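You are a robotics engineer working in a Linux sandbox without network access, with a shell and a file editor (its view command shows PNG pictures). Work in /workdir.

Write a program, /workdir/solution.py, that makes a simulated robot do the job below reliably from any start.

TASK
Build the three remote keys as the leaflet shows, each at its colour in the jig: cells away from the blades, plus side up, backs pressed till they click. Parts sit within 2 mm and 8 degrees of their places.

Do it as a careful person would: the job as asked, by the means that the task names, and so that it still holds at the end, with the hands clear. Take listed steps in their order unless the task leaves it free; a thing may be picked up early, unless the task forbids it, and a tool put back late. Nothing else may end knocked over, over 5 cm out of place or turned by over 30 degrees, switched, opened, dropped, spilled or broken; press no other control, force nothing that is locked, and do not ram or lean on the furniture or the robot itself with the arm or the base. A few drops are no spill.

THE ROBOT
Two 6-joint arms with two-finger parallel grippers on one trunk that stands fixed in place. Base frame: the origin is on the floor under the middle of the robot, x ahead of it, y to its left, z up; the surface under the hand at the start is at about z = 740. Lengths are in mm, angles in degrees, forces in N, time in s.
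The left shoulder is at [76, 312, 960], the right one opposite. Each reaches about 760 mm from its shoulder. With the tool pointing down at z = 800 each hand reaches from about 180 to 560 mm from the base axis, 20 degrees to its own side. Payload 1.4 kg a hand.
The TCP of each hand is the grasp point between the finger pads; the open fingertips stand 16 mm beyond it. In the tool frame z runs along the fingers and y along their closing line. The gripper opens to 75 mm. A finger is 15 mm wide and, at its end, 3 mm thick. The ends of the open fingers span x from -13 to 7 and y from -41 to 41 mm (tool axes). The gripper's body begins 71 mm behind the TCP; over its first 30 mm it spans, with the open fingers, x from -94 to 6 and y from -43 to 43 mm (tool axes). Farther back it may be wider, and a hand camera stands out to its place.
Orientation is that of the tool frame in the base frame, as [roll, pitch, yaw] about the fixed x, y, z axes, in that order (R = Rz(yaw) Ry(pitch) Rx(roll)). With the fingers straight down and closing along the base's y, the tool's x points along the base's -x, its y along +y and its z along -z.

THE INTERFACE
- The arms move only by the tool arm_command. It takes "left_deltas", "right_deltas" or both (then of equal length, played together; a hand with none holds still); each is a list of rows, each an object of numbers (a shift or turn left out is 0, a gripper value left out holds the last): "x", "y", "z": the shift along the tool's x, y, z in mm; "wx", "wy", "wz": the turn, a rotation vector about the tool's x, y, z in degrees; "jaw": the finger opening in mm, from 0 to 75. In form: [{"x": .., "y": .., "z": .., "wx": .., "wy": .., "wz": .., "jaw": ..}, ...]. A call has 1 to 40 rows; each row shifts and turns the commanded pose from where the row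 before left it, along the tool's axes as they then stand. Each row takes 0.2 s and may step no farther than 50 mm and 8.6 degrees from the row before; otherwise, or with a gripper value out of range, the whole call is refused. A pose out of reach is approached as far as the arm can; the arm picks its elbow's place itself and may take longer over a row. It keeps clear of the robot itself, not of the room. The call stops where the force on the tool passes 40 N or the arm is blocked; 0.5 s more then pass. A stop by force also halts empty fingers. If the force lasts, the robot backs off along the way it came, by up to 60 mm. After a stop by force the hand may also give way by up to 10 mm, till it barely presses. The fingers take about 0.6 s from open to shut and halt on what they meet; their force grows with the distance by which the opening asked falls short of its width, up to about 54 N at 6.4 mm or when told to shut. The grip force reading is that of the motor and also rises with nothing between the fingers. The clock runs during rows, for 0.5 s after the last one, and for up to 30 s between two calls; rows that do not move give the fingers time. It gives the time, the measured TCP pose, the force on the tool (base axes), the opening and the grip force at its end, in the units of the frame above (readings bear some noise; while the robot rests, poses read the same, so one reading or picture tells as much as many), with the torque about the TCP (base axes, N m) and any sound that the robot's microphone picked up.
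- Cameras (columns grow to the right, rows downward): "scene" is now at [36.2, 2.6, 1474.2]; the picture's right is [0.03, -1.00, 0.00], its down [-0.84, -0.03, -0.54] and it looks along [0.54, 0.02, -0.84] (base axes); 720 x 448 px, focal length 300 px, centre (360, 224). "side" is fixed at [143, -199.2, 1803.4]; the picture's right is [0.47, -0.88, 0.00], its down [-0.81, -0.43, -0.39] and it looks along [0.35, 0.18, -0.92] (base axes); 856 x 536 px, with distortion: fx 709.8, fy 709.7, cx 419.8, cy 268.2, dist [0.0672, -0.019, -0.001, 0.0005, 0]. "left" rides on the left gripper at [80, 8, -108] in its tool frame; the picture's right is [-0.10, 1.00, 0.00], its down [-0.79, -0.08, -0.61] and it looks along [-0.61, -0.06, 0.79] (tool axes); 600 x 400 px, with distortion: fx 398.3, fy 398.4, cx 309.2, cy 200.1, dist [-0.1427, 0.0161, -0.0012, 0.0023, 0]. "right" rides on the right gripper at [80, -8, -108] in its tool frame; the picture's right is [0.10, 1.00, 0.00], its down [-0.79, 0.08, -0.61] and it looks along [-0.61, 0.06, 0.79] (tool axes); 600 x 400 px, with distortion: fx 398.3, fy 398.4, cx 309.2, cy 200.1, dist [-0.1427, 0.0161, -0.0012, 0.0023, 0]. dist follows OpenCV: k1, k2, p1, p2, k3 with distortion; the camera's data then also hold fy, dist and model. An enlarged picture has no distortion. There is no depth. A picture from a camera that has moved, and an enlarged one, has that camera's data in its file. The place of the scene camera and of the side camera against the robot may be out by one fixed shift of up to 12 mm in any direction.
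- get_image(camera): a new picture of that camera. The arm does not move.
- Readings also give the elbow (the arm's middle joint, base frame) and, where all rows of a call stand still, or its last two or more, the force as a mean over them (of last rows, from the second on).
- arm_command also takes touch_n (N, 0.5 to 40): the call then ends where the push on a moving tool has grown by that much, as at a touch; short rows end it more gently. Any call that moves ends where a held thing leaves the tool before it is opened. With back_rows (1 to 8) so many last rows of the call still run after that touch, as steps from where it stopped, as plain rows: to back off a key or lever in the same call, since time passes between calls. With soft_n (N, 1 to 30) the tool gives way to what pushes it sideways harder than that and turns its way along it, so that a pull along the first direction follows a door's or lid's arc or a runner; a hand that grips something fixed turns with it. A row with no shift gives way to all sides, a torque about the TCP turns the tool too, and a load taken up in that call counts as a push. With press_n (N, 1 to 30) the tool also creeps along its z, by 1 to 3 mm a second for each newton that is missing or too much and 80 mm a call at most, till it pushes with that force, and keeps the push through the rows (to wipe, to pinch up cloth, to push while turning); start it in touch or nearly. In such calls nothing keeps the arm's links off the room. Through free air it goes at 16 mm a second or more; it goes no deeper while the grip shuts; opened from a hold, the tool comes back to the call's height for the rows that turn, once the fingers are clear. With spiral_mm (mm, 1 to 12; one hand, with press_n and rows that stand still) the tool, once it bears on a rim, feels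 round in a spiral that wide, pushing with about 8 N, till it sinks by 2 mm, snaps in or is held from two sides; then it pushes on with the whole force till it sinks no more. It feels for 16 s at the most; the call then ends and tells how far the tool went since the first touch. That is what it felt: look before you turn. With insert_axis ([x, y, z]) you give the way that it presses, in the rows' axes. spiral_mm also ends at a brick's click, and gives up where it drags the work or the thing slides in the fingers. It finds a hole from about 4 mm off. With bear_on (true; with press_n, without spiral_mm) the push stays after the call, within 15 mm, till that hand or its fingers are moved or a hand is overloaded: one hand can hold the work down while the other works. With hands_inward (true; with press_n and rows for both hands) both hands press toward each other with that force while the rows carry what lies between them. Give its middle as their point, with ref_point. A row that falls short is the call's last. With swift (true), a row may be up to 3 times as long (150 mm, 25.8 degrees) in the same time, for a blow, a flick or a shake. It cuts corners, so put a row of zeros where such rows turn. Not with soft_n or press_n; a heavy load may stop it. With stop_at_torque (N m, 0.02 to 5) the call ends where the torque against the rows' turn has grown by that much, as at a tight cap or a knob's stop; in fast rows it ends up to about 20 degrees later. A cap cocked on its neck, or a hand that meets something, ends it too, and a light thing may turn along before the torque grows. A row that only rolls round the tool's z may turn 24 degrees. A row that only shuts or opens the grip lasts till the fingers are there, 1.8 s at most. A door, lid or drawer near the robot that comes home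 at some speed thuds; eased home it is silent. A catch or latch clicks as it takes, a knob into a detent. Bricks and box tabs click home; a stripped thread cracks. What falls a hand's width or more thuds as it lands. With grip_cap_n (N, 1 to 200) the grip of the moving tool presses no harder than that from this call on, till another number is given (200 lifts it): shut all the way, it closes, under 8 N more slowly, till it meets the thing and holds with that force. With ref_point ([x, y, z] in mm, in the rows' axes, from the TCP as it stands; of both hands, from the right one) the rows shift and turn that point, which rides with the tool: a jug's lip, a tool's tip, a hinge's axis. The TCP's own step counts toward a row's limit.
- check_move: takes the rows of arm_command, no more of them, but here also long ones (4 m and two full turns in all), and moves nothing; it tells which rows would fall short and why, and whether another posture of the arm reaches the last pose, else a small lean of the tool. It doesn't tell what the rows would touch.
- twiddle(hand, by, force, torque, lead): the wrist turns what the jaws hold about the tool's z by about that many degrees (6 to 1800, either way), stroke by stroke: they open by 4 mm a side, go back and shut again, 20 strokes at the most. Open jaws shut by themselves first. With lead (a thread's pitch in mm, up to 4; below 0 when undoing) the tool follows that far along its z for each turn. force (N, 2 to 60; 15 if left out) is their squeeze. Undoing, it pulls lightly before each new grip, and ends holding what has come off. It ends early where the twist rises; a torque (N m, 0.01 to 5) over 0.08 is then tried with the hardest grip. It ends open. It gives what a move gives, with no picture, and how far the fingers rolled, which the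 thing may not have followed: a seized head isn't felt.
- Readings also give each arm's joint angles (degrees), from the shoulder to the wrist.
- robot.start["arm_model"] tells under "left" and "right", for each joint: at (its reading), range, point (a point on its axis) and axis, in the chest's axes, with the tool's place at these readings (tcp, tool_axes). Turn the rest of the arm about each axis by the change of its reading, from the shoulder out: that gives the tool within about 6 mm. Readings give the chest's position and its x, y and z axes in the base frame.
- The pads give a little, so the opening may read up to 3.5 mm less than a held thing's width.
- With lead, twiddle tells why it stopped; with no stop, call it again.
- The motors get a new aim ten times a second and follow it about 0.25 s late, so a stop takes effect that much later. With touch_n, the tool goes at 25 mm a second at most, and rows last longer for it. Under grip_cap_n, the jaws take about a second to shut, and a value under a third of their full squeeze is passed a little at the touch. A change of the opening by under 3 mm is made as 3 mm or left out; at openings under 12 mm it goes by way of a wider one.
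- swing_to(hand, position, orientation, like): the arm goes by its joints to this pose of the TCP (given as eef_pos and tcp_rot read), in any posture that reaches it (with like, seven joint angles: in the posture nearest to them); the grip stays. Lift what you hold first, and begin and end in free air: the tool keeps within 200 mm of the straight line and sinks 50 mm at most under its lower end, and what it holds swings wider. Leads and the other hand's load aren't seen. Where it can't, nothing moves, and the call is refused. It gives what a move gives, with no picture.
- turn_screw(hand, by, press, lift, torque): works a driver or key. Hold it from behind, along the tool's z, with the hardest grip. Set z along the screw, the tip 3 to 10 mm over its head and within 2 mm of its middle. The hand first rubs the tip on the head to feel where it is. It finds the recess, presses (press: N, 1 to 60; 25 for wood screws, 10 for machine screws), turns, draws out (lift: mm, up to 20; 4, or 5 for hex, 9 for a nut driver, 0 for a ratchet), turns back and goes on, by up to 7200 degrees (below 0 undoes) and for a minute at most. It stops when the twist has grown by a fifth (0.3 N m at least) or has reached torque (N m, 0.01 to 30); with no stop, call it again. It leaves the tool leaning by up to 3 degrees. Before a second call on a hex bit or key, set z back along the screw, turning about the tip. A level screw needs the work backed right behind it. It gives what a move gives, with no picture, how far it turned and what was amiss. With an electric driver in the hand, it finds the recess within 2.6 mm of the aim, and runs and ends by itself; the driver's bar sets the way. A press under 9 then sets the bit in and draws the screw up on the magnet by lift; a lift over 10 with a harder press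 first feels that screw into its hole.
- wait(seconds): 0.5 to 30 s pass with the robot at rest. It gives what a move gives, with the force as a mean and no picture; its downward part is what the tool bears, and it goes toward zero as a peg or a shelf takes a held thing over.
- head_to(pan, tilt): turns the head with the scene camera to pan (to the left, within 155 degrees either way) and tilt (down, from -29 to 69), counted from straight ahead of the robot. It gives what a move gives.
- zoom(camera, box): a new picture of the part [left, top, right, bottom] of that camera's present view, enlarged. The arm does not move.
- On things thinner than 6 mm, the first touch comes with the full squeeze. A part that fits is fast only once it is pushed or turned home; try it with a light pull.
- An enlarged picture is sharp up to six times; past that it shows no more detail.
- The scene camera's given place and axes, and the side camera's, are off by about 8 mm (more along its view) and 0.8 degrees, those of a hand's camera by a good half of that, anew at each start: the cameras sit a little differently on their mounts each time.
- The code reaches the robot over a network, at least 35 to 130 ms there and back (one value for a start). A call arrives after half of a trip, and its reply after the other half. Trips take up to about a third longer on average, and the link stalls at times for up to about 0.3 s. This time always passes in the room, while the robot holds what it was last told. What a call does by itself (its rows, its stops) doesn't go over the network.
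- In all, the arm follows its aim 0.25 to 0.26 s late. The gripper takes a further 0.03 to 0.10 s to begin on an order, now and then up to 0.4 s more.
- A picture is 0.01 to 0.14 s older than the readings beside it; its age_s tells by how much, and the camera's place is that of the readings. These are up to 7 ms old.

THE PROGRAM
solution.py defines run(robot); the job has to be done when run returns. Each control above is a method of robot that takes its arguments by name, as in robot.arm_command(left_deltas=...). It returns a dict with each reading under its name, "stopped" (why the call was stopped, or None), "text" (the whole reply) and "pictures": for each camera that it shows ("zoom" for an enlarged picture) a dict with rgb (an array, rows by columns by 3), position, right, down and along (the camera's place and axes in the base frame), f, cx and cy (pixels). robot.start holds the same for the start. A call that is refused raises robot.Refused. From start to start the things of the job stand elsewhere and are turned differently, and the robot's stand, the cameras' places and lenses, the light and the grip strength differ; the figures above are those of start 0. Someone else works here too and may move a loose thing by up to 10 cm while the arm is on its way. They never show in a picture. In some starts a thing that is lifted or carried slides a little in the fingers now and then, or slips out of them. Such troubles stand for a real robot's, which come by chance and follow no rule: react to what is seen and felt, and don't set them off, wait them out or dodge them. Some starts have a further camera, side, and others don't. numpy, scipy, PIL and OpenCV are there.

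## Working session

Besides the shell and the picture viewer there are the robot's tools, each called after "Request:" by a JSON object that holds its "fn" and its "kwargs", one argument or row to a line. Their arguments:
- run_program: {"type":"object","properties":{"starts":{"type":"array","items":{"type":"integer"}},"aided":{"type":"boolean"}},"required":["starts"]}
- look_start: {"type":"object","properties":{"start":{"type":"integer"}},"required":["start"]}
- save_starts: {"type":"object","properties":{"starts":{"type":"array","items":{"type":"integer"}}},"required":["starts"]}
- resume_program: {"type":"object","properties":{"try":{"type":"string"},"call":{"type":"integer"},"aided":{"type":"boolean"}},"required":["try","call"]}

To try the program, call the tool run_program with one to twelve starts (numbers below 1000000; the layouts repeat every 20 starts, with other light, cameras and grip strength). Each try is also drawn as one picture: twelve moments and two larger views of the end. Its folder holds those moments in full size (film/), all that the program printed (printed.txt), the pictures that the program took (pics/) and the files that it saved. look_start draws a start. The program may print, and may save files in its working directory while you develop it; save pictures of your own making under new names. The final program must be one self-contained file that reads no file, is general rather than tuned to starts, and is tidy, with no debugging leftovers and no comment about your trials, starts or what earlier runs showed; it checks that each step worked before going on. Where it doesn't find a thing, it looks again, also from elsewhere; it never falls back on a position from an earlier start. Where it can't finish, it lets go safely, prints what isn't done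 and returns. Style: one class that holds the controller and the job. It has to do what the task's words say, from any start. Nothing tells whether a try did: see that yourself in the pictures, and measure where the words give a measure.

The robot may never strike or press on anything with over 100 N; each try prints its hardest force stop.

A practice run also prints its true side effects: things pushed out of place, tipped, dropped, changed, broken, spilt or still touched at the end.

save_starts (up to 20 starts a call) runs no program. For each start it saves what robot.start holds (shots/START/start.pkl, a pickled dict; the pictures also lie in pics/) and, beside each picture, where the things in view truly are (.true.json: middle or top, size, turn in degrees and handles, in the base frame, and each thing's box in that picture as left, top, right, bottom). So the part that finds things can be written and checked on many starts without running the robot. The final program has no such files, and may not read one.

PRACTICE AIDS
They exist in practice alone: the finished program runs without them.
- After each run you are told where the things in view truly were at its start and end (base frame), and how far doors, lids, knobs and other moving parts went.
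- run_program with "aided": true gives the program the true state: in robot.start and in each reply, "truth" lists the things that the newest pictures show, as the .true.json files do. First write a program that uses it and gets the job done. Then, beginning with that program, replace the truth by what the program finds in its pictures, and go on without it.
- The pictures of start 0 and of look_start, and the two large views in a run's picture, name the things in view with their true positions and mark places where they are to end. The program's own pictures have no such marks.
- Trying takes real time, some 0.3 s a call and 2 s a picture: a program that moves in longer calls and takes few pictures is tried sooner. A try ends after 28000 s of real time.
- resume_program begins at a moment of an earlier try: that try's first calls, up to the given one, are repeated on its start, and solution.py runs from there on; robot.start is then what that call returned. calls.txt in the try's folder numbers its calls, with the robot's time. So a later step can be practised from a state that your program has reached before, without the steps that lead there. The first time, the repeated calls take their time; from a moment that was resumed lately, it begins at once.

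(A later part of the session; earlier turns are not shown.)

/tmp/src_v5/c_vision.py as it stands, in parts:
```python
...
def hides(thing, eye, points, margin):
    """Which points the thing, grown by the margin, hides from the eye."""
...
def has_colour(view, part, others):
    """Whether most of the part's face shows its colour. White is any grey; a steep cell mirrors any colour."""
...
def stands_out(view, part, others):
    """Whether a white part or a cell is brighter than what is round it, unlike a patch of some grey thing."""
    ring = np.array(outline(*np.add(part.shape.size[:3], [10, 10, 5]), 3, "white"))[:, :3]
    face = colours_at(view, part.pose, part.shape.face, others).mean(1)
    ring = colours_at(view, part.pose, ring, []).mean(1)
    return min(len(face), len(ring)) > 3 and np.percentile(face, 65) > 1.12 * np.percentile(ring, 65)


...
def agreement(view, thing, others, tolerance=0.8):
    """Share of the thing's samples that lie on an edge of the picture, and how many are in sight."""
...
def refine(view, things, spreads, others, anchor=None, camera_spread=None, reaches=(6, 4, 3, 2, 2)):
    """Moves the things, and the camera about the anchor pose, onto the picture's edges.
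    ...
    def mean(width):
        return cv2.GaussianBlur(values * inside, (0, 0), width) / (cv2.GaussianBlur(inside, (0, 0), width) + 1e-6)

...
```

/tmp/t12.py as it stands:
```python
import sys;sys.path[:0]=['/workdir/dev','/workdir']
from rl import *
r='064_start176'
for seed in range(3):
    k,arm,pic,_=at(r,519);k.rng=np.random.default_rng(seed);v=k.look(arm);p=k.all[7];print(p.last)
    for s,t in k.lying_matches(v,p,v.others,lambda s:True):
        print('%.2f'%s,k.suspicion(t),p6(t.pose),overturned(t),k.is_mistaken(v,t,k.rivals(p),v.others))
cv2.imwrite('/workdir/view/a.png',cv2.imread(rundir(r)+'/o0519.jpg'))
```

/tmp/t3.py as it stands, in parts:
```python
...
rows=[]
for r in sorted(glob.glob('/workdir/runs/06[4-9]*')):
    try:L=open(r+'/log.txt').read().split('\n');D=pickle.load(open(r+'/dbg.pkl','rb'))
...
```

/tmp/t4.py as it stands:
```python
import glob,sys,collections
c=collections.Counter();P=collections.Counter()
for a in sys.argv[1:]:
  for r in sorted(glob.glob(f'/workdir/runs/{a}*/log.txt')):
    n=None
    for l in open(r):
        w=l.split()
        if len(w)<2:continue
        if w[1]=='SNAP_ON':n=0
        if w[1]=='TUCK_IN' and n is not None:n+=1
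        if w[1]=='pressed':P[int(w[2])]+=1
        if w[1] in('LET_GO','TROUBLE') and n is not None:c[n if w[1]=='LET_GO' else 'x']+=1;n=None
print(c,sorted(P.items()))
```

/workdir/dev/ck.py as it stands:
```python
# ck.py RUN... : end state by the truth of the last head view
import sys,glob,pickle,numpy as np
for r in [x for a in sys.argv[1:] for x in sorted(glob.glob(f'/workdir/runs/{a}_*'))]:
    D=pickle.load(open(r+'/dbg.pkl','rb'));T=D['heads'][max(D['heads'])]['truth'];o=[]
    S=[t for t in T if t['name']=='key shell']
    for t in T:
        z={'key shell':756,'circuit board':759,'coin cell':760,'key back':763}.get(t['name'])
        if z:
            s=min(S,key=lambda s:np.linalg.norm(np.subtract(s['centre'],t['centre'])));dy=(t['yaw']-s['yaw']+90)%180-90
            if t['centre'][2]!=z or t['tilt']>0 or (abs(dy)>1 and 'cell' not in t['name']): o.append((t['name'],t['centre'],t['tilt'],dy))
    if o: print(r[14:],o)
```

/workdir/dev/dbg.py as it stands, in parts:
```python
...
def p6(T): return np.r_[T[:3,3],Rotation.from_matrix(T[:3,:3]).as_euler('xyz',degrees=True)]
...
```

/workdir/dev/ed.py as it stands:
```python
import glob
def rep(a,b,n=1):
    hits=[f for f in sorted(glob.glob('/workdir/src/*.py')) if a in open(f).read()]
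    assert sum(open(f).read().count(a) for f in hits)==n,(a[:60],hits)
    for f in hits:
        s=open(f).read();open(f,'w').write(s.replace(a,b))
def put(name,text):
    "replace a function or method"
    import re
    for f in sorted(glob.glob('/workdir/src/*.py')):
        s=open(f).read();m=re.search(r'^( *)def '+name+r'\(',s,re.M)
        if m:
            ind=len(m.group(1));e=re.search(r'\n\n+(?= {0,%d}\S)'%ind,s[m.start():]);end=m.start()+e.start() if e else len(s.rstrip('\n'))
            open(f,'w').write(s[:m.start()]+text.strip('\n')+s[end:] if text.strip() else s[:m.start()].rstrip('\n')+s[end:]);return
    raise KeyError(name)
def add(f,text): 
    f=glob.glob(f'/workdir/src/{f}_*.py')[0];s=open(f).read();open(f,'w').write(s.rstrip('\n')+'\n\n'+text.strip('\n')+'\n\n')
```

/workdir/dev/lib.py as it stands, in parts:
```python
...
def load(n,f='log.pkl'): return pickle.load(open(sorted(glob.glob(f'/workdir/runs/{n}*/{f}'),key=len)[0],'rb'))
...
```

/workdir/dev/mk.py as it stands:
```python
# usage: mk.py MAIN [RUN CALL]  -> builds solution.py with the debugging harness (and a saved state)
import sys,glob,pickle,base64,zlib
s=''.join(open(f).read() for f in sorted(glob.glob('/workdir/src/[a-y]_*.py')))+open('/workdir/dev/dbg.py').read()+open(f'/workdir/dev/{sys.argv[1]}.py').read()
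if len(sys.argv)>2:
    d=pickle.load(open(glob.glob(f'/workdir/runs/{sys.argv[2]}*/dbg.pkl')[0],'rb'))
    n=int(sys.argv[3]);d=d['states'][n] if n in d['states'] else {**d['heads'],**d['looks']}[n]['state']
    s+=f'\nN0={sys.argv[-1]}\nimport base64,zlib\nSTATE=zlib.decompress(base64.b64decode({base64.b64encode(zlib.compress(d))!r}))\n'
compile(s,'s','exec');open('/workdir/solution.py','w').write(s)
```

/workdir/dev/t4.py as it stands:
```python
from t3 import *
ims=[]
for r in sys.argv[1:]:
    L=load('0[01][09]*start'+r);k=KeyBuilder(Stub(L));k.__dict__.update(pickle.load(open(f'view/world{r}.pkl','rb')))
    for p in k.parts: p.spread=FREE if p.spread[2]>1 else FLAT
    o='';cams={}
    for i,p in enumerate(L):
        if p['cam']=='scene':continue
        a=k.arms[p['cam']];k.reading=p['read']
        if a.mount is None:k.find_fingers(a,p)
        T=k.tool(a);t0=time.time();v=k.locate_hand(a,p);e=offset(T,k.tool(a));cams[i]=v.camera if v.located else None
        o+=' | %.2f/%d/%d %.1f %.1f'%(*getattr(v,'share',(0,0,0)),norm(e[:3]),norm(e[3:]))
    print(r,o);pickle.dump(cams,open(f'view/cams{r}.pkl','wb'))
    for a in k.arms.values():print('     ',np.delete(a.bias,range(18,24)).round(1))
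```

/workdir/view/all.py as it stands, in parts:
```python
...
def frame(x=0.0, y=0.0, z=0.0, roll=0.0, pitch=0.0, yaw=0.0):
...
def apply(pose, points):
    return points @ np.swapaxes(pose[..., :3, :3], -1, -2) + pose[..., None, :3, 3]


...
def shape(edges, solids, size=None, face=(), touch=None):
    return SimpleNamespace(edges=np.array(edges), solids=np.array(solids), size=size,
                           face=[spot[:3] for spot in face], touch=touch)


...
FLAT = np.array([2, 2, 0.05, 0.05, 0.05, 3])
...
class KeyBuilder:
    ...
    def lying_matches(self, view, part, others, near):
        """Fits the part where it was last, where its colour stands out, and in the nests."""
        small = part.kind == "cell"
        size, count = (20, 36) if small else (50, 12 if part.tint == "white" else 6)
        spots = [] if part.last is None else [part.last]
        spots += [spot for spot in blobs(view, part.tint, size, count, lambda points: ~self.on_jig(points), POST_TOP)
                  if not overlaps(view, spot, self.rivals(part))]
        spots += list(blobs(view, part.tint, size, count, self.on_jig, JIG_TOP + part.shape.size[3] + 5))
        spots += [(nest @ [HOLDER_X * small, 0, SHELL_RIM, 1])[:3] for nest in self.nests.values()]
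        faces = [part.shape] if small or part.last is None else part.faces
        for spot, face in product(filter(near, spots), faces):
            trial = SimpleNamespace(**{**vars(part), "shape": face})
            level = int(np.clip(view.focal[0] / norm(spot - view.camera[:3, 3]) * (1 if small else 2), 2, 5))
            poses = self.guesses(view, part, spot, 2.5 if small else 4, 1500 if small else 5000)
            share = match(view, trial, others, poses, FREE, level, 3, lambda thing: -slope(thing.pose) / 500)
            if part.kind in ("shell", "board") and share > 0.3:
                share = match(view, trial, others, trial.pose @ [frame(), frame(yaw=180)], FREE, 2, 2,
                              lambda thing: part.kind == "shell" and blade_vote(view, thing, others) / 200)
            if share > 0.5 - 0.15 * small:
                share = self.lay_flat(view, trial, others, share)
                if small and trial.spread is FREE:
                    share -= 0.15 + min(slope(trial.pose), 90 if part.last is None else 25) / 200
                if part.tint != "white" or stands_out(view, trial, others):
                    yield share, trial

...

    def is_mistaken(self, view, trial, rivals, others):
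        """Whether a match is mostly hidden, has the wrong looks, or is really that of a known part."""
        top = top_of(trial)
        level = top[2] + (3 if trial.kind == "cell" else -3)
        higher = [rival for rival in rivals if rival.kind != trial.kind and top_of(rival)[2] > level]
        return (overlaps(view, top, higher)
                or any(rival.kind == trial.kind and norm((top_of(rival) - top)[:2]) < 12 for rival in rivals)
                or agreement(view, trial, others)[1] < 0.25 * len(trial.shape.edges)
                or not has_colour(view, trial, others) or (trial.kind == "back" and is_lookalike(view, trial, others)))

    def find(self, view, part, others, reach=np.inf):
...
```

View /workdir/view/a.png

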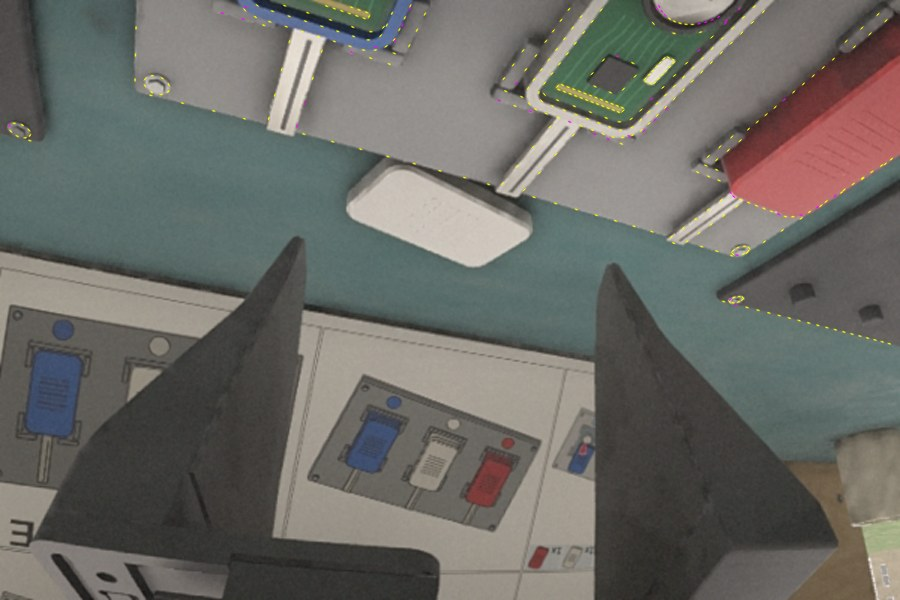

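```bash
cd /workdir/dev && export OMP_NUM_THREADS=1 && python3 - <<'E'
from ed import *
rep('''                or agreement(view, trial, others)[1] < 0.25 * len(trial.shape.edges)
''','''                or agreement(view, trial, others)[1] < 0.25 * len(trial.shape.edges)
                or (trial.kind in ("shell", "back") and self.shows_through(view, trial, others))
''')
rep('''    def is_mistaken(self''','''    def shows_through(self, view, trial, others):
        """Whether a board is plainly seen, though the match would hide it."""
        boards = [key["board"] for key in self.built.values() if "board" in key]
        return any(agreement(view, board, others)[0] > 0.7
                   and hides(trial, view.camera[:3, 3], apply(board.pose, board.shape.edges[:, :3]), 1).mean() > 0.5
                   for board in boards)

    def is_mistaken(self''')
E
sed -n '/^def agreement/,/^def refine/p;/^def colours_at/,/^def match/p' ../src/c_vision.py; cat >> /tmp/t12.py <<'E'
t=NS(**{**vars(p),'pose':frame(570.6,-30.5,740,yaw=-105.6)});refine(v,[t],[FLAT],v.others);print(agreement(v,t,v.others),p6(t.pose),stands_out(v,t,v.others),has_colour(v,t,v.others))
E
python3 /tmp/t12.py
```

```text
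def colours_at(view, pose, points, others):
    """The colours of those points of a thing that are in sight."""
    points = apply(pose, np.array(points, float))
    for other in others:
        points = points[~hides(other, view.camera[:3, 3], points, 0.1)] if len(points) else points
    pixels = project(view, apply(inv(view.camera), points))
    pixels = pixels[np.all((pixels > 0) & (pixels < view.size - 1), 1)]
    return sample(view, pixels[None])[0] if len(pixels) else np.zeros((0, 3))


def has_colour(view, part, others):
    """Whether most of the part's face shows its colour. White is any grey; a steep cell mirrors any colour."""
    red, green, blue = colours_at(view, part.pose, part.shape.face, others).T + 4
    hits = {"red": red > 1.4 * green, "blue": (blue > 1.35 * red) & (blue > 1.15 * green),
            "green": (green > 1.12 * red) & (green > 1.05 * blue),
            "white": np.max([red, green, blue], 0) < 1.25 * np.min([red, green, blue], 0)}[part.tint]
    return hits.sum() >= 0.55 * len(hits) or (part.kind == "cell" and slope(part.pose) > 25)


def stands_out(view, part, others):
    """Whether a white part or a cell is brighter than what is round it, unlike a patch of some grey thing."""
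    ring = np.array(outline(*np.add(part.shape.size[:3], [10, 10, 5]), 3, "white"))[:, :3]
    face = colours_at(view, part.pose, part.shape.face, others).mean(1)
    ring = colours_at(view, part.pose, ring, []).mean(1)
    return min(len(face), len(ring)) > 3 and np.percentile(face, 65) > 1.12 * np.percentile(ring, 65)


def ink(view, cell):
    """How strongly thin dark strokes stand out on the cell's face."""
    x, y = np.meshgrid(*[np.arange(-10, 10, 0.1)] * 2)
    face = sample(view, project(view, apply(inv(view.camera) @ cell.pose, np.stack([x, y, 0 * x + CELL_TOP], -1))))
    face = np.where(np.hypot(x, y) < 8, cv2.GaussianBlur(face.mean(2), (0, 0), 2), 0)
    plain = cv2.morphologyEx(face, cv2.MORPH_CLOSE, cv2.getStructuringElement(cv2.MORPH_ELLIPSE, (21, 21)))
    return np.percentile(((plain - face) / (plain + 20))[np.hypot(x, y) < 7], 95)


def edge_gaps(view, pixels, normals, edges, reach):
    """Way in pixels from each sample to the picture's best edge along its normal, and that edge's step."""
    ways = np.arange(-reach - 1, reach + 1.01, 0.5)
    line = pixels[:, None] + ways[:, None] * normals[:, None]
    along = (normals[:, ::-1] * [1, -1])[:, None]
    colours = np.mean([sample(view, line + k * along) for k in (-1.5, 0, 1.5)], 0)
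    changes, ways = colours[:, :-2] - colours[:, 2:], ways[1:-1]
    steps = np.where(edges[:, 10:] > 0, norm(changes, axis=2) - 1, (changes * edges[:, None, 6:9]).sum(2))
    before, peak, after = steps[:, :-2], steps[:, 1:-1], steps[:, 2:]
    merit = np.where((peak >= before) & (peak >= after), np.sqrt(np.maximum(peak - 2, 0)), 0)
    merit *= np.exp(-0.7 * (ways[1:-1] / reach) ** 2)
    best = np.arange(len(pixels)), merit.argmax(1)
    bend = np.minimum(before[best] - 2 * peak[best] + after[best], -1e-6)
    gaps = ways[1:-1][best[1]] + 0.25 * np.clip((before[best] - after[best]) / bend, -1, 1)
    return gaps, np.where(merit[best] > 0, peak[best], 0)


def agreement(view, thing, others, tolerance=0.8):
def agreement(view, thing, others, tolerance=0.8):
    """Share of the thing's samples that lie on an edge of the picture, and how many are in sight."""
    """Share of the thing's samples that lie on an edge of the picture, and how many are in sight."""
    edges = seen_edges(view, thing, others)
    edges = seen_edges(view, thing, others)
    if len(edges) < 10:
    if len(edges) < 10:
        return 0.0, len(edges)
        return 0.0, len(edges)
    gaps, steps = edge_gaps(view, *project_edges(view, inv(view.camera) @ thing.pose, edges), edges, 2)
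    gaps, steps = edge_gaps(view, *project_edges(view, inv(view.camera) @ thing.pose, edges), edges, 2)
    return float(np.mean(np.minimum(steps / 4, 1) / (1 + (gaps / tolerance) ** 4))), len(edges)
    return float(np.mean(np.minimum(steps / 4, 1) / (1 + (gaps / tolerance) ** 4))), len(edges)




def refine(view, things, spreads, others, anchor=None, camera_spread=None, reaches=(6, 4, 3, 2, 2)):
def refine(view, things, spreads, others, anchor=None, camera_spread=None, reaches=(6, 4, 3, 2, 2)):
    """Moves the things, and the camera about the anchor pose, onto the picture's edges.

    A spread is a square root of the covariance that is allowed. Returns the information that the
    picture gave about the anchor.
    """
    anchor = view.camera if anchor is None else anchor
    mount = inv(anchor) @ view.camera
    roots = [np.zeros((6, 6)) if camera_spread is None else camera_spread] + [np.diag(s) for s in spreads]
    starts, state = [thing.pose for thing in things], np.zeros((len(roots), 6))

    def rates(slopes, points, pose):
        local = slopes @ pose[:3, :3]
        return np.c_[local, np.radians(np.cross(apply(inv(pose), points), local))]

    for turn, reach in enumerate(reaches):
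        if turn in (0, 2):
            seen = [seen_edges(view, thing, others) for thing in things]
        rows, gaps, trust = [np.zeros((0, state.size))], [[]], [[]]
        for i, (thing, edges) in enumerate(zip(things, seen), 1):
            if len(edges):
                pose = inv(view.camera) @ thing.pose
                points, (pixels, normals) = apply(pose, edges[:, :3]), project_edges(view, pose, edges)
                slopes = np.stack([((project(view, points + 0.1 * e) - pixels) * normals).sum(1) / 0.1
                                   for e in np.eye(3)], 1)
                block = np.zeros((len(edges), state.size))
                block[:, :6] = -rates(slopes, points, inv(mount)) @ roots[0]
                block[:, 6 * i:6 * i + 6] = rates(slopes, points, pose) @ roots[i]
                gap, step = edge_gaps(view, pixels, normals, edges, reach)
                rows.append(block)
                gaps.append(gap)
                trust.append(np.minimum(step / 10, 1))
        rows, gaps, trust = np.concatenate(rows), np.concatenate(gaps), np.concatenate(trust)
        change = np.zeros(state.size)
        for scale in (0.6 * reach, 0.35 * reach, 0.2 * reach):
            weighted = rows.T * (trust / (1 + ((gaps - rows @ change) / scale) ** 2))
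            normal = weighted @ rows + np.eye(state.size)
            change = np.linalg.solve(normal, weighted @ gaps - state.ravel())
        state += change.reshape(-1, 6)
        view.camera = anchor @ twist(roots[0] @ state[0]) @ mount
        for thing, start, root, value in zip(things, starts, roots[1:], state[1:]):
            thing.pose = start @ twist(root @ value)
    unit = np.linalg.pinv(roots[0])
    return unit.T @ (inv(inv(normal)[:6, :6]) - np.eye(6)) @ unit


def is_gone(view, part, things):
    """Whether the part's place is in sight, and the part is not there."""
    trial, others = SimpleNamespace(**vars(part)), [thing for thing in things if thing is not part]
    refine(view, [trial], [FLAT], others)
    share, count = agreement(view, trial, others)
    return count > 10 + 0.08 * len(part.shape.edges) and (share < 0.4 or not has_colour(view, trial, others))


def is_lookalike(view, back, others):
    """Whether what has a back's outline shows the details of a shell, or of the back's other face."""
    for form in [shell_shape(back.tint), shell_underside(back.tint), back.faces[1]]:
        rival = SimpleNamespace(shape=form, pose=back.pose)
        refine(view, [rival], [FREE], others)
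        if form is not back.shape and agreement(view, rival, others)[0] > 0.75:
            return True
    return False


def blade_vote(view, shell, others):
    """Above 0 where the picture shows the blade at the shell's front end, below 0 where at its rear end."""
    ends = [agreement(view, SimpleNamespace(shape=BLADE, pose=shell.pose @ frame(yaw=yaw)), others, 1.5)
            for yaw in (0, 180)]
    return np.subtract(*[(share - 0.5) * count * (share > 0) for share, count in ends])


def gradient_map(view, level):
    """Colour gradients of the picture, made smaller by the given factor."""
    if level not in view.gradients:
        image = cv2.resize(view.image, None, fx=1 / level, fy=1 / level, interpolation=cv2.INTER_AREA)
        image = cv2.GaussianBlur(image, (0, 0), 1.0)
        pair = np.stack([cv2.Sobel(image, -1, 1, 0), cv2.Sobel(image, -1, 0, 1)], 2) / 8
        view.gradients[level] = np.pad(pair, ((1, 1), (1, 1), (0, 0), (0, 0)))
    return view.gradients[level]


def best_guesses(view, edges, poses, level, count, samples=60):
    """Indices of the few different poses (in the camera's frame) at which the edges match best."""
    edges = edges[np.unique(np.linspace(0, len(edges) - 1, samples).astype(int))].astype(np.float32)
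    gradients, scores = gradient_map(view, level), []
    for batch in np.array_split(poses.astype(np.float32), len(poses) // 1000 + 1):
        pixels, normals = project_edges(view, batch, edges)
        cells = np.clip((pixels + 0.5) / level + 1, 0, np.array(gradients.shape[1::-1]) - 1).astype(int)
        rise = np.einsum("nmdc,mc->nmd", gradients[cells[..., 1], cells[..., 0]], edges[:, 6:9])
        match = -(rise * normals).sum(2) / np.sqrt((rise ** 2).sum(2) + 4)
        match = np.where(edges[:, 10] > 0, abs(match), np.maximum(match, -0.5)) ** 3
        shown = facing(edges, inv(batch)[:, :3, 3])
        scores.append((match * shown).sum(1) / np.maximum(shown.sum(1), 1))
    order = np.argsort(-np.concatenate(scores))[:40 * count]
    pixels, chosen = project(view, apply(poses[order], edges[:, :3])), []
    for i in range(len(order)):
        if len(chosen) < count and all(abs(pixels[i] - pixels[k]).max() > 2 * level for k in chosen):
            chosen.append(i)
    return order[chosen]


def match(view, thing, others, poses, spread, level, count=5, merit=None):
[571.01 -30.05 749.  ]
0.61 0.1 [458.35  61.29 758.03 -19.14  15.08 152.73] False True
0.76 0.0 [461.55 -21.85 753.4    0.37   0.05 179.43] True True
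[571.01 -30.05 749.  ]
0.74 0.1 [460.56  65.5  756.15 -12.05   3.71 173.67] False True
0.64 0.0 [ 460.67  -24.56  756.31   -5.27   -4.92 -177.17] True True
[571.01 -30.05 749.  ]
0.65 0.0 [ 578.97  -28.61  736.04   -6.05    3.17 -102.19] False False
0.51 0.0 [494.18  60.91 755.13   2.33   0.7  177.66] True False
0.64 0.0 [459.88 -25.2  757.     4.43   4.13   2.33] True True
(0.9187485360887119, 76) [ 570.87  -30.17  740.      0.01    0.   -105.56] False True
```

```bash
cd /workdir/dev && export OMP_NUM_THREADS=1 && python3 - <<'E'
from ed import *
rep('''if part.tint != "white" or stands_out(view, trial, others):''','''if part.tint != "white" or (share > 0.85 and not small) or stands_out(view, trial, others):''')
E
python3 /tmp/t12.py; cd ..; python3 dev/mk.py m1
```

```text
[571.01 -30.05 749.  ]
0.92 0.0 [570.89 -30.16 740.    -0.01  -0.    74.44] False False
0.92 0.0 [ 570.87  -30.16  740.      0.01    0.   -105.58] False False
0.61 0.1 [458.35  61.29 758.03 -19.14  15.08 152.73] False True
0.87 0.0 [ 463.92  -20.18  749.84   -7.18   -3.85 -176.44] False True
0.76 0.0 [461.55 -21.85 753.4    0.37   0.05 179.43] True True
[571.01 -30.05 749.  ]
0.92 0.0 [ 570.88  -30.15  740.      0.01    0.   -105.59] False False
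0.92 0.0 [ 570.87  -30.15  740.      0.01    0.   -105.65] False False
0.74 0.1 [460.56  65.5  756.15 -12.05   3.71 173.67] False True
0.64 0.0 [ 460.67  -24.56  756.31   -5.27   -4.92 -177.17] True True
[571.01 -30.05 749.  ]
0.65 0.0 [ 578.97  -28.61  736.04   -6.05    3.17 -102.19] False False
0.92 0.0 [ 570.87  -30.16  740.      0.01    0.   -105.58] False False
0.51 0.0 [494.18  60.91 755.13   2.33   0.7  177.66] True False
0.64 0.0 [459.88 -25.2  757.     4.43   4.13   2.33] True True
(0.9187485360887119, 76) [ 570.87  -30.17  740.      0.01    0.   -105.56] False True
```

Request:
{"fn": "run_program", "kwargs": {
  "starts": [190,199,194,191,184,189,196,197],
  "aided": true
}}

```text
start 190: the program ran to its end; ended at 961 s after 979 calls; force stops 0; side effects: none; picture: runs/065_start190/film.png
truly, at the start (base frame, mm): key shell middle [541.0, 91.0, 759.0], turned -90.0 degrees; circuit board middle [495.0, -332.0, 759.0], turned -94.0 degrees; coin cell middle [639.0, 149.0, 757.0], turned -94.0 degrees; key shell middle [523.0, 33.0, 759.0], turned -96.0 degrees; circuit board middle [491.0, -396.0, 759.0], turned -94.0 degrees; coin cell middle [634.0, 103.0, 748.0], turned -85.0 degrees; key shell middle [549.0, 155.0, 759.0], turned -88.0 degrees; circuit board middle [493.0, -455.0, 759.0], turned -90.0 degrees; coin cell middle [633.0, 42.0, 748.0], turned -99.0 degrees; key back middle [708.0, -447.0, 744.0], turned 17.0 degrees; key back middle [600.0, -216.0, 756.0], turned 7.0 degrees; key back middle [581.0, -402.0, 754.0], turned -94.0 degrees
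truly, at the end (base frame, mm): key shell middle [552.0, -80.0, 756.0], turned -94.0 degrees; circuit board middle [521.0, -228.0, 759.0], turned -94.0 degrees; coin cell middle [516.0, -78.0, 760.0], turned -115.0 degrees; key shell middle [546.0, -155.0, 756.0], turned -94.0 degrees; circuit board middle [526.0, -153.0, 759.0], turned -94.0 degrees; coin cell middle [507.0, -227.0, 760.0], turned 26.0 degrees; key shell middle [542.0, -230.0, 756.0], turned -94.0 degrees; circuit board middle [531.0, -79.0, 759.0], turned -93.0 degrees; coin cell middle [510.0, -153.0, 760.0], turned -89.0 degrees; key back middle [532.0, -79.0, 763.0], turned 86.0 degrees; key back middle [526.0, -154.0, 763.0], turned 86.0 degrees; key back middle [522.0, -228.0, 763.0], turned -94.0 degrees
fit_part: stopped in row 15 (left hand): the held thing left the tool; the commanded pose is now the measured one
fit_part: a cell is not where it was

start 199: the program ran to its end; ended at 741 s after 728 calls; force stops 0; side effects: none; picture: runs/065_start199/film.png
truly, at the start (base frame, mm): key shell middle [457.0, 256.0, 759.0], turned -84.0 degrees; circuit board middle [487.0, -169.0, 759.0], turned -84.0 degrees; coin cell middle [545.0, 330.0, 757.0], turned -84.0 degrees; key shell middle [452.0, 194.0, 759.0], turned -82.0 degrees; circuit board middle [500.0, -229.0, 759.0], turned -85.0 degrees; coin cell middle [545.0, 263.0, 755.0], turned -69.0 degrees; key shell middle [457.0, 321.0, 759.0], turned -89.0 degrees; circuit board middle [512.0, -291.0, 759.0], turned -84.0 degrees; coin cell middle [541.0, 214.0, 748.0], turned -76.0 degrees; key back middle [686.0, -222.0, 744.0], turned -16.0 degrees; key back middle [619.0, -132.0, 747.0],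 turned -142.0 degrees; key back middle [584.0, -223.0, 754.0], turned -84.0 degrees
truly, at the end (base frame, mm): key shell middle [499.0, 90.0, 756.0], turned -84.0 degrees; circuit board middle [479.0, 87.0, 759.0], turned -84.0 degrees; coin cell middle [465.0, 85.0, 760.0], turned -88.0 degrees; key shell middle [507.0, 15.0, 756.0], turned -84.0 degrees; circuit board middle [496.0, -63.0, 759.0], turned -83.0 degrees; coin cell middle [480.0, -64.0, 760.0], turned -152.0 degrees; key shell middle [515.0, -60.0, 756.0], turned -84.0 degrees; circuit board middle [488.0, 13.0, 759.0], turned -83.0 degrees; coin cell middle [473.0, 11.0, 760.0], turned -99.0 degrees; key back middle [479.0, 88.0, 763.0], turned 96.0 degrees; key back middle [487.0, 13.0, 763.0], turned -84.0 degrees; key back middle [496.0, -62.0, 763.0], turned -84.0 degrees

start 194: the program ran to its end; ended at 783 s after 744 calls; force stops 0; side effects: none; picture: runs/065_start194/film.png
truly, at the start (base frame, mm): key shell middle [497.0, 218.0, 759.0], turned -94.0 degrees; circuit board middle [466.0, -199.0, 759.0], turned -91.0 degrees; coin cell middle [574.0, 275.0, 748.0], turned -104.0 degrees; key shell middle [496.0, 157.0, 759.0], turned -87.0 degrees; circuit board middle [465.0, -267.0, 759.0], turned -86.0 degrees; coin cell middle [585.0, 220.0, 757.0], turned -87.0 degrees; key shell middle [490.0, 287.0, 759.0], turned -92.0 degrees; circuit board middle [463.0, -327.0, 759.0], turned -91.0 degrees; coin cell middle [584.0, 178.0, 748.0], turned -87.0 degrees; key back middle [714.0, -273.0, 744.0], turned -21.0 degrees; key back middle [617.0, -19.0, 744.0], turned 82.0 degrees; key back middle [554.0, -265.0, 754.0], turned -91.0 degrees
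truly, at the end (base frame, mm): key shell middle [511.0, 56.0, 756.0], turned -91.0 degrees; circuit board middle [492.0, 57.0, 759.0], turned -92.0 degrees; coin cell middle [477.0, 57.0, 760.0], turned 66.0 degrees; key shell middle [509.0, -20.0, 756.0], turned -91.0 degrees; circuit board middle [487.0, -95.0, 759.0], turned -91.0 degrees; coin cell middle [474.0, -19.0, 760.0], turned -111.0 degrees; key shell middle [508.0, -95.0, 756.0], turned -91.0 degrees; circuit board middle [489.0, -19.0, 759.0], turned -91.0 degrees; coin cell middle [471.0, -94.0, 760.0], turned -114.0 degrees; key back middle [491.0, 57.0, 763.0], turned 89.0 degrees; key back middle [489.0, -19.0, 763.0], turned 89.0 degrees; key back middle [488.0, -94.0, 763.0], turned -91.0 degrees
fit_part: a cell is not where it was

start 191: the program ran to its end; ended at 633 s after 640 calls; force stops 0; side effects: none; picture: runs/065_start191/film.png
truly, at the start (base frame, mm): key shell middle [457.0, 239.0, 759.0], turned -88.0 degrees; circuit board middle [455.0, -187.0, 759.0], turned -88.0 degrees; coin cell middle [551.0, 306.0, 757.0], turned -88.0 degrees; key shell middle [446.0, 182.0, 759.0], turned -88.0 degrees; circuit board middle [456.0, -247.0, 759.0], turned -95.0 degrees; coin cell middle [555.0, 220.0, 748.0], turned -88.0 degrees; key shell middle [460.0, 299.0, 759.0], turned -94.0 degrees; circuit board middle [472.0, -310.0, 759.0], turned -86.0 degrees; coin cell middle [555.0, 178.0, 757.0], turned -88.0 degrees; key back middle [573.0, -439.0, 744.0], turned 139.0 degrees; key back middle [601.0, -161.0, 747.0], turned 53.0 degrees; key back middle [707.0, -283.0, 744.0], turned -126.0 degrees
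truly, at the end (base frame, mm): key shell middle [486.0, 69.0, 756.0], turned -88.0 degrees; circuit board middle [467.0, 68.0, 759.0], turned -88.0 degrees; coin cell middle [452.0, 68.0, 760.0], turned -168.0 degrees; key shell middle [489.0, -4.0, 756.0], turned -88.0 degrees; circuit board middle [471.0, -81.0, 759.0], turned -88.0 degrees; coin cell middle [454.0, -6.0, 760.0], turned -108.0 degrees; key shell middle [491.0, -81.0, 756.0], turned -88.0 degrees; circuit board middle [469.0, -6.0, 759.0], turned -88.0 degrees; coin cell middle [456.0, -81.0, 760.0], turned -114.0 degrees; key back middle [466.0, 69.0, 763.0], turned 92.0 degrees; key back middle [469.0, -5.0, 763.0], turned 92.0 degrees; key back middle [471.0, -81.0, 763.0], turned -89.0 degrees

start 184: the program ran to its end; ended at 779 s after 756 calls; force stops 0; side effects: none; picture: runs/065_start184/film.png
truly, at the start (base frame, mm): key shell middle [458.0, 299.0, 759.0], turned -84.0 degrees; circuit board middle [486.0, -126.0, 759.0], turned -84.0 degrees; coin cell middle [549.0, 364.0, 754.0], turned -89.0 degrees; key shell middle [470.0, 233.0, 759.0], turned -75.0 degrees; circuit board middle [489.0, -188.0, 759.0], turned -82.0 degrees; coin cell middle [551.0, 306.0, 757.0], turned -79.0 degrees; key shell middle [456.0, 370.0, 759.0], turned -85.0 degrees; circuit board middle [499.0, -253.0, 759.0], turned -84.0 degrees; coin cell middle [560.0, 245.0, 757.0], turned -84.0 degrees; key back middle [704.0, -185.0, 744.0], turned 49.0 degrees; key back middle [623.0, -65.0, 748.0], turned -64.0 degrees; key back middle [582.0, -180.0, 754.0], turned -84.0 degrees
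truly, at the end (base frame, mm): key shell middle [499.0, 133.0, 756.0], turned -84.0 degrees; circuit board middle [480.0, 132.0, 759.0], turned -84.0 degrees; coin cell middle [480.0, -21.0, 760.0], turned -155.0 degrees; key shell middle [507.0, 59.0, 756.0], turned -84.0 degrees; circuit board middle [488.0, 56.0, 759.0], turned -84.0 degrees; coin cell middle [465.0, 130.0, 760.0], turned 154.0 degrees; key shell middle [515.0, -17.0, 756.0], turned -84.0 degrees; circuit board middle [495.0, -19.0, 759.0], turned -84.0 degrees; coin cell middle [472.0, 55.0, 760.0], turned -101.0 degrees; key back middle [479.0, 131.0, 763.0], turned 96.0 degrees; key back middle [487.0, 57.0, 763.0], turned -84.0 degrees; key back middle [495.0, -19.0, 763.0], turned -84.0 degrees
fit_part: a cell is not where it was
inspect: a cell is not where it was

start 189: the program ran to its end; ended at 743 s after 768 calls; force stops 0; side effects: none; picture: runs/065_start189/film.png
truly, at the start (base frame, mm): key shell middle [494.0, 129.0, 759.0], turned -91.0 degrees; circuit board middle [437.0, -301.0, 759.0], turned -93.0 degrees; coin cell middle [583.0, 181.0, 752.0], turned -107.0 degrees; key shell middle [504.0, 66.0, 759.0], turned -97.0 degrees; circuit board middle [434.0, -360.0, 759.0], turned -95.0 degrees; coin cell middle [576.0, 135.0, 748.0], turned -96.0 degrees; key shell middle [502.0, 190.0, 759.0], turned -95.0 degrees; circuit board middle [428.0, -423.0, 759.0], turned -95.0 degrees; coin cell middle [586.0, 71.0, 748.0], turned -96.0 degrees; key back middle [485.0, -513.0, 744.0], turned 42.0 degrees; key back middle [530.0, -305.0, 754.0], turned -95.0 degrees; key back middle [710.0, -426.0, 744.0], turned 38.0 degrees
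truly, at the end (base frame, mm): key shell middle [504.0, -46.0, 756.0], turned -95.0 degrees; circuit board middle [478.0, -118.0, 759.0], turned -95.0 degrees; coin cell middle [456.0, -191.0, 760.0], turned 94.0 degrees; key shell middle [497.0, -120.0, 756.0], turned -95.0 degrees; circuit board middle [471.0, -192.0, 759.0], turned -95.0 degrees; coin cell middle [469.0, -43.0, 760.0], turned -116.0 degrees; key shell middle [490.0, -194.0, 756.0], turned -95.0 degrees; circuit board middle [484.0, -44.0, 759.0], turned -96.0 degrees; coin cell middle [463.0, -117.0, 760.0], turned -69.0 degrees; key back middle [484.0, -44.0, 763.0], turned 84.0 degrees; key back middle [477.0, -118.0, 763.0], turned -95.0 degrees; key back middle [470.0, -192.0, 763.0], turned 85.0 degrees
fit_part: the arm has fallen short
recover: the arm has fallen short

start 196: the program ran to its end; ended at 702 s after 689 calls; force stops 0; side effects: none; picture: runs/065_start196/film.png
truly, at the start (base frame, mm): key shell middle [478.0, 223.0, 759.0], turned -99.0 degrees; circuit board middle [459.0, -204.0, 759.0], turned -91.0 degrees; coin cell middle [561.0, 285.0, 752.0], turned -88.0 degrees; key shell middle [478.0, 158.0, 759.0], turned -91.0 degrees; circuit board middle [459.0, -268.0, 759.0], turned -91.0 degrees; coin cell middle [564.0, 234.0, 748.0], turned -86.0 degrees; key shell middle [479.0, 286.0, 759.0], turned -91.0 degrees; circuit board middle [458.0, -332.0, 759.0], turned -91.0 degrees; coin cell middle [559.0, 170.0, 748.0], turned -95.0 degrees; key back middle [676.0, -300.0, 744.0], turned -114.0 degrees; key back middle [628.0, -32.0, 744.0], turned 164.0 degrees; key back middle [549.0, -269.0, 754.0], turned -91.0 degrees
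truly, at the end (base frame, mm): key shell middle [501.0, 52.0, 756.0], turned -91.0 degrees; circuit board middle [482.0, 52.0, 759.0], turned -90.0 degrees; coin cell middle [464.0, -99.0, 760.0], turned 128.0 degrees; key shell middle [501.0, -24.0, 756.0], turned -91.0 degrees; circuit board middle [480.0, -99.0, 759.0], turned -90.0 degrees; coin cell middle [467.0, 52.0, 760.0], turned -134.0 degrees; key shell middle [500.0, -99.0, 756.0], turned -91.0 degrees; circuit board middle [481.0, -25.0, 759.0], turned -90.0 degrees; coin cell middle [467.0, -24.0, 760.0], turned -110.0 degrees; key back middle [481.0, 52.0, 763.0], turned -90.0 degrees; key back middle [481.0, -24.0, 763.0], turned 90.0 degrees; key back middle [480.0, -99.0, 763.0], turned -91.0 degrees

start 197: the program ran to its end; ended at 659 s after 617 calls; force stops 0; side effects: none; picture: runs/065_start197/film.png
truly, at the start (base frame, mm): key shell middle [500.0, 231.0, 759.0], turned -93.0 degrees; circuit board middle [493.0, -196.0, 759.0], turned -87.0 degrees; coin cell middle [580.0, 299.0, 757.0], turned -87.0 degrees; key shell middle [495.0, 168.0, 759.0], turned -89.0 degrees; circuit board middle [498.0, -258.0, 759.0], turned -86.0 degrees; coin cell middle [583.0, 235.0, 757.0], turned -87.0 degrees; key shell middle [488.0, 294.0, 759.0], turned -88.0 degrees; circuit board middle [500.0, -323.0, 759.0], turned -87.0 degrees; coin cell middle [586.0, 196.0, 748.0], turned -93.0 degrees; key back middle [591.0, -425.0, 744.0], turned -143.0 degrees; key back middle [583.0, -191.0, 754.0], turned -87.0 degrees; key back middle [586.0, -258.0, 754.0], turned -87.0 degrees
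truly, at the end (base frame, mm): key shell middle [520.0, 62.0, 756.0], turned -87.0 degrees; circuit board middle [501.0, 60.0, 759.0], turned -86.0 degrees; coin cell middle [486.0, 59.0, 760.0], turned -104.0 degrees; key shell middle [524.0, -13.0, 756.0], turned -87.0 degrees; circuit board middle [508.0, -89.0, 759.0], turned -88.0 degrees; coin cell middle [489.0, -14.0, 760.0], turned -124.0 degrees; key shell middle [527.0, -88.0, 756.0], turned -87.0 degrees; circuit board middle [504.0, -14.0, 759.0], turned -87.0 degrees; coin cell middle [493.0, -89.0, 760.0], turned -88.0 degrees; key back middle [500.0, 61.0, 763.0], turned -87.0 degrees; key back middle [504.0, -14.0, 763.0], turned -87.0 degrees; key back middle [507.0, -89.0, 763.0], turned -87.0 degrees
```

```bash
cd /workdir; dev/sm 065 | sed -E 's/ \([0-9]+ sl[^)]*\)//g; s/ T[0-9]+:[^]]*\]//g'; python3 dev/ck.py 065; python3 /tmp/t4.py 065; sed -i "s#runs/06\[4-9\]\*#runs/06[5-9]*#" /tmp/t3.py; python3 /tmp/t3.py 2>/dev/null | head -8
```

```text
== 065_start184 |17 shR |54 shW |90 shB |132 boR |169 boW |200 boB |242 ceR N |296 ceW N |373 ceB SD !428 a cell is not where it was |438 ceB SEARCH N |515 baR DRAG SEARCH SD P11 |615 baW SD P11 |687 baB P11 END 746
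== 065_start189 |17 shR |55 shW |107 shB SD |168 boR |201 boW |228 boB |273 ceR N |339 ceW N |431 ceB SD N |514 baR P11 |557 baW P11 |607 baB DRAG SEARCH SD !661 the arm has fallen short SD !671 the arm has fallen short SD |695 baB P14 END 758
== 065_start190 |17 shR SD |76 shW |116 shB SD SD |223 boR |260 boW |289 boB |327 ceR N |385 ceW !418 SLIP |428 ceW !430 a cell is not where it was |440 ceB SD TURN_OVER SEARCH N |654 ceW N |751 baR DRAG SEARCH DRAG SEARCH SD P11 |889 baW P11 |932 baB P11 END 969
== 065_start191 |17 shR |52 shW |79 shB |127 boR |156 boW |185 boB |224 ceR N |274 ceW N |346 ceB N |407 baR P11 |456 baW SD P11 |519 baB DRAG SEARCH SD P14 END 630
== 065_start194 |17 shR |52 shW |96 shB SD |163 boR |193 boW |230 boB |274 ceR N |317 ceW N |383 ceB !385 a cell is not where it was |395 ceB N |471 baR DRAG SEARCH SD P11 |573 baW DRAG SEARCH SD P11 |682 baB P11 END 734
== 065_start196 |17 shR |51 shW |86 shB SD |145 boR |175 boW |201 boB |242 ceR N |295 ceW N |368 ceB SD N |454 baR SD P11 |524 baW DRAG SEARCH SD P11 |630 baB P11 END 679
== 065_start197 |17 shR |54 shW |85 shB SD |148 boR |193 boW |225 boB |264 ceR N |312 ceW N |364 ceB N |449 baR P11 |492 baW SD P11 |561 baB P11 END 607
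== 065_start199 |17 shR |51 shW |85 shB SD |170 boR |204 boW |239 boB |281 ceR N |356 ceW N |433 ceB SD N |520 baR SD P11 |584 baW SD P11 |665 baB P11 END 718
Counter({1: 24}) [(11, 22), (14, 2)]
065_start191 440 right 38 d -0.0 -0.3 e -1.0 0.0 back 765.0 2 0.0 shell 757.0 2 board 759.0 2 cell 760.0 2
065_start197 544 right 38 d 2.0 0.9 e 3.1 1.8 back 767.0 3 0.0 shell 756.0 0 board 759.0 2 cell 760.0 2
24 2
[  1.     0.32   1.05   0.94 766.     2.5    0.   756.5    1.   759.     2.   760.     2.  ]
[ -0.19   0.12  -0.44   0.12 765.55   2.05  -0.05 756.     0.09 758.95   0.09 760.     0.09]
[0.78 0.58 0.88 0.75 0.89 0.21 0.47 0.   0.29 0.21 0.29 0.   0.29]
763 0 0
764 1 0
```

```bash
cd /workdir; export OMP_NUM_THREADS=1; dev/lg 065_start189 650 690 | cut -c1-170; python3 - <<'E'
import pickle,numpy as np
np.set_printoptions(precision=1,suppress=True)
D=pickle.load(open('runs/065_start189/dbg.pkl','rb'))
for n,x,a in D['calls']:
    if 654<=n<=680:print(n,x['right_eef_pos'],x['right_joint angles'],a['right'],[l for l in x['text'].split('\n') if 'reach' in l])
E
dev/lg 065_start184 400 450 | grep -v servo | cut -c1-170
```

```text
653 servo 5 left [0.6 -0.1 0.4 -0.2 -0.1 -0.0] F [7.4 -0.4 -1.2]
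654 look r cam 0.78/71/1 jump 0.5 0.1 back 0.76 [676.5 -421.6 740.0 0 0 -51.9]F
654 servo 0 left [0.0 0 0.1 -0.1 -0.1 -0.1] F [7.4 -0.4 -1.2]
655 jaw 34.5 37.2 25.5
657 look r cam 0.00/0/0 jump 0.3 0.3 held 0.83 [-7.7 0 -18.5 0.1 40.0 0.3] at [664.3 -404.6 787.9 0.4 -0.6 -51.8]
657 SET_DOWN right 
661 TROUBLE set_down the arm has fallen short
661 TROUBLE fit_part the arm has fallen short
661 RECOVER
661 SET_DOWN right 
671 TROUBLE set_down the arm has fallen short
671 TROUBLE recover the arm has fallen short
671 RECOVER
671 SET_DOWN right 
673 look r cam 0.69/474/2 jump 1.0 0.5 held 0.78 [-7.8 -0.4 -18.3 -0.8 39.9 -0.7] at [337.9 -90.0 786.1 -0.7 0 9.8]
674 servo 1 left [-0.2 1.6 -2.3 -0.5 0.7 0.5] F [-1.9 -1.4 1.3]
675 look r cam 0.63/457/2 jump 1.7 0.3 held 0.79 [-7.7 -0.4 -18.3 -0.6 39.9 -0.6] at [357.5 -85.1 750.2 -0.1 0.7 10.2]
681 servo 6 left [2.7 4.3 2.0 0.6 -0.2 -0.0] F [1.6 1.6 -1.0]
681 LET_GO right 8
682 jaw 46.0 46.4 0.2
685 look r cam 0.89/330/1 jump 1.6 0.2 back 0.77 [360.9 -85.4 740.0 0 0 10.5]F
685 SURVEY
655 [657.6, -420.8, 766.4] [-5.8, 70.1, 0.0, 49.7, 27.1, 119.6, 35.7] [ -6.1  68.8  50.   27.1 119.8  35.5] []
656 [645.7, -401.0, 813.6] [-3.9, 61.1, 0.0, 56.5, 29.8, 120.1, 37.6] [ -3.9  60.   56.4  30.9 120.8  37.7] []
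658 [322.7, -128.4, 813.7] [44.6, 7.7, 0.0, 145.6, -3.8, 121.5, 40.8] [ 45.6   5.2 147.8  -4.5 121.4  40.9] ["right hand out of reach, approached as far as the arm can: row 22 (row 22: the arm would meet the robot's body; short by 7.0 mm and 1.0 degrees)"]
659 [323.0, -127.3, 815.1] [44.7, 7.4, 0.0, 145.6, -3.8, 121.5, 40.8] [ 45.6   5.2 147.8  -4.5 121.4  40.9] ["right hand out of reach, approached as far as the arm can: row 1 (row 1: the arm would meet the robot's body; short by 8.0 mm and 0.0 degrees)"]
660 [323.2, -127.7, 814.9] [44.6, 7.5, 0.0, 145.6, -3.8, 121.4, 40.8] [ 44.7   7.5 145.6  -3.8 121.5  40.8] []
661 [323.2, -127.7, 814.9] [44.6, 7.5, 0.0, 145.6, -3.8, 121.4, 40.8] [ 44.7   7.5 145.6  -3.8 121.5  40.8] []
662 [319.6, -119.1, 811.0] [45.6, 8.5, 0.0, 145.5, -5.4, 119.6, 37.2] [ 48.3  11.  143.8 -10.3 114.1  28.3] ["right hand out of reach, approached as far as the arm can: row 2 (row 2: the arm would meet the robot's body; short by 14.0 mm and 5.0 degrees)"]
663 [319.6, -119.1, 811.0] [45.6, 8.5, 0.0, 145.5, -5.4, 119.6, 37.2] [ 48.3  11.  143.8 -10.3 114.1  28.3] ["right hand out of reach, approached as far as the arm can: row 1 (row 1: the arm would meet the robot's body; short by 9.0 mm and 0.0 degrees)"]
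665 [319.6, -119.1, 811.0] [45.6, 8.5, 0.0, 145.5, -5.4, 119.6, 37.2] [ 45.6   8.5 145.5  -5.4 119.6  37.2] []
666 [319.6, -119.1, 811.0] [45.6, 8.5, 0.0, 145.5, -5.4, 119.6, 37.2] [ 45.6   8.5 145.5  -5.4 119.6  37.2] ["right hand out of reach, approached as far as the arm can: row 1 (row 1: the arm would meet the robot's body; short by 9.0 mm and 0.0 degrees)"]
668 [319.6, -119.1, 811.0] [45.6, 8.5, 0.0, 145.5, -5.4, 119.6, 37.2] [ 45.6   8.5 145.5  -5.4 119.6  37.2] []
669 [319.6, -119.1, 811.0] [45.6, 8.5, 0.0, 145.5, -5.4, 119.6, 37.2] [ 45.6   8.5 145.5  -5.4 119.6  37.2] ["right hand out of reach, approached as far as the arm can: row 1 (row 1: the arm would meet the robot's body; short by 9.0 mm and 0.0 degrees)"]
671 [319.6, -119.1, 811.0] [45.6, 8.5, 0.0, 145.5, -5.4, 119.6, 37.2] [ 45.6   8.5 145.5  -5.4 119.6  37.2] []
672 [318.5, -83.2, 810.7] [48.3, 10.8, 0.0, 143.7, -10.0, 114.0, 28.4] [ 48.3  11.  143.8 -10.3 114.1  28.3] []
674 [339.7, -81.0, 774.4] [45.0, 21.6, 0.0, 141.7, -19.5, 111.4, 25.6] [ 44.6  21.8 142.2 -20.6 111.4  25.4] []
676 [342.5, -80.4, 764.9] [44.8, 24.3, 0.0, 141.8, -22.9, 111.5, 25.4] [ 44.4  24.7 143.4 -24.  112.   25.2] []
677 [342.8, -80.9, 766.7] [44.7, 23.8, 0.0, 142.1, -23.1, 111.5, 25.3] [ 44.4  22.5 143.4 -23.9 112.1  25.2] []
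678 [341.8, -78.9, 766.9] [45.1, 23.9, 0.0, 142.1, -23.2, 111.6, 25.5] [ 45.1  22.9 143.4 -23.9 112.4  26. ] []
679 [343.2, -80.0, 767.1] [44.8, 23.8, 0.0, 142.3, -23.6, 111.5, 25.5] [ 44.5  22.9 143.5 -24.  112.5  26. ] []
680 [342.1, -78.8, 767.2] [45.1, 23.9, 0.0, 142.3, -23.6, 111.7, 25.8] [ 45.1  22.9 143.6 -23.9 112.7  26.2] []
408 look l cam 0.75/60/1 jump 1.0 0 cell 0.62 [532.9 362.0 752.5 3.1 42.3 -77.7]
409 jaw 16.5 18.5 21.4
411 look l cam 0.91/56/1 jump 0.4 0.1
411 SET_DOWN left 
413 look l cam 0.73/745/1 jump 0.2 0.4
415 look l cam 0.63/482/2 jump 0.3 0.2
421 LET_GO left 8
422 jaw 28.0 27.7 0.0
426 look r cam 0.80/615/1 jump 1.2 0.4 cell 1.00 [325.9 -27.3 740.0 0 0 85.2]F
426 PICK cell11 
426 plan 24 right turn 315 tool [325.9 -27.3 756.2 0 0 55.2] w 20 4.7s
428 look r cam 0.75/551/1 jump 1.7 0.5 cell LOST
428 TROUBLE pick a cell is not where it was
428 TROUBLE fit_part a cell is not where it was
428 RECOVER
428 SURVEY
438 FIT_PART cell blue
438 SEARCH cell11 True
440 look r cam 0.79/447/1 jump 1.1 0.4
442 look r cam 0.88/319/1 jump 0.6 0.5
444 look r cam 0.82/535/1 jump 1.4 0.4 cell LOST
446 look r cam 0.80/599/1 jump 1.0 0.1
448 look r cam 0.80/168/1 jump 0.8 0.2 cell 1.00 [263.4 -63.9 740.0 0 0 -160.4]F
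448 plan 24 right turn 75 tool [263.4 -63.9 756.2 0 0.0 49.6] w 20 3.0s
448 PICK cell11 
448 plan 24 right turn 75 tool [263.4 -63.9 756.2 0 0.0 49.6] w 20 3.2s
450 look r cam 0.79/137/1 jump 0.3 0.2 cell 1.00 [263.2 -63.9 740.0 0 0 -160.4]F
```

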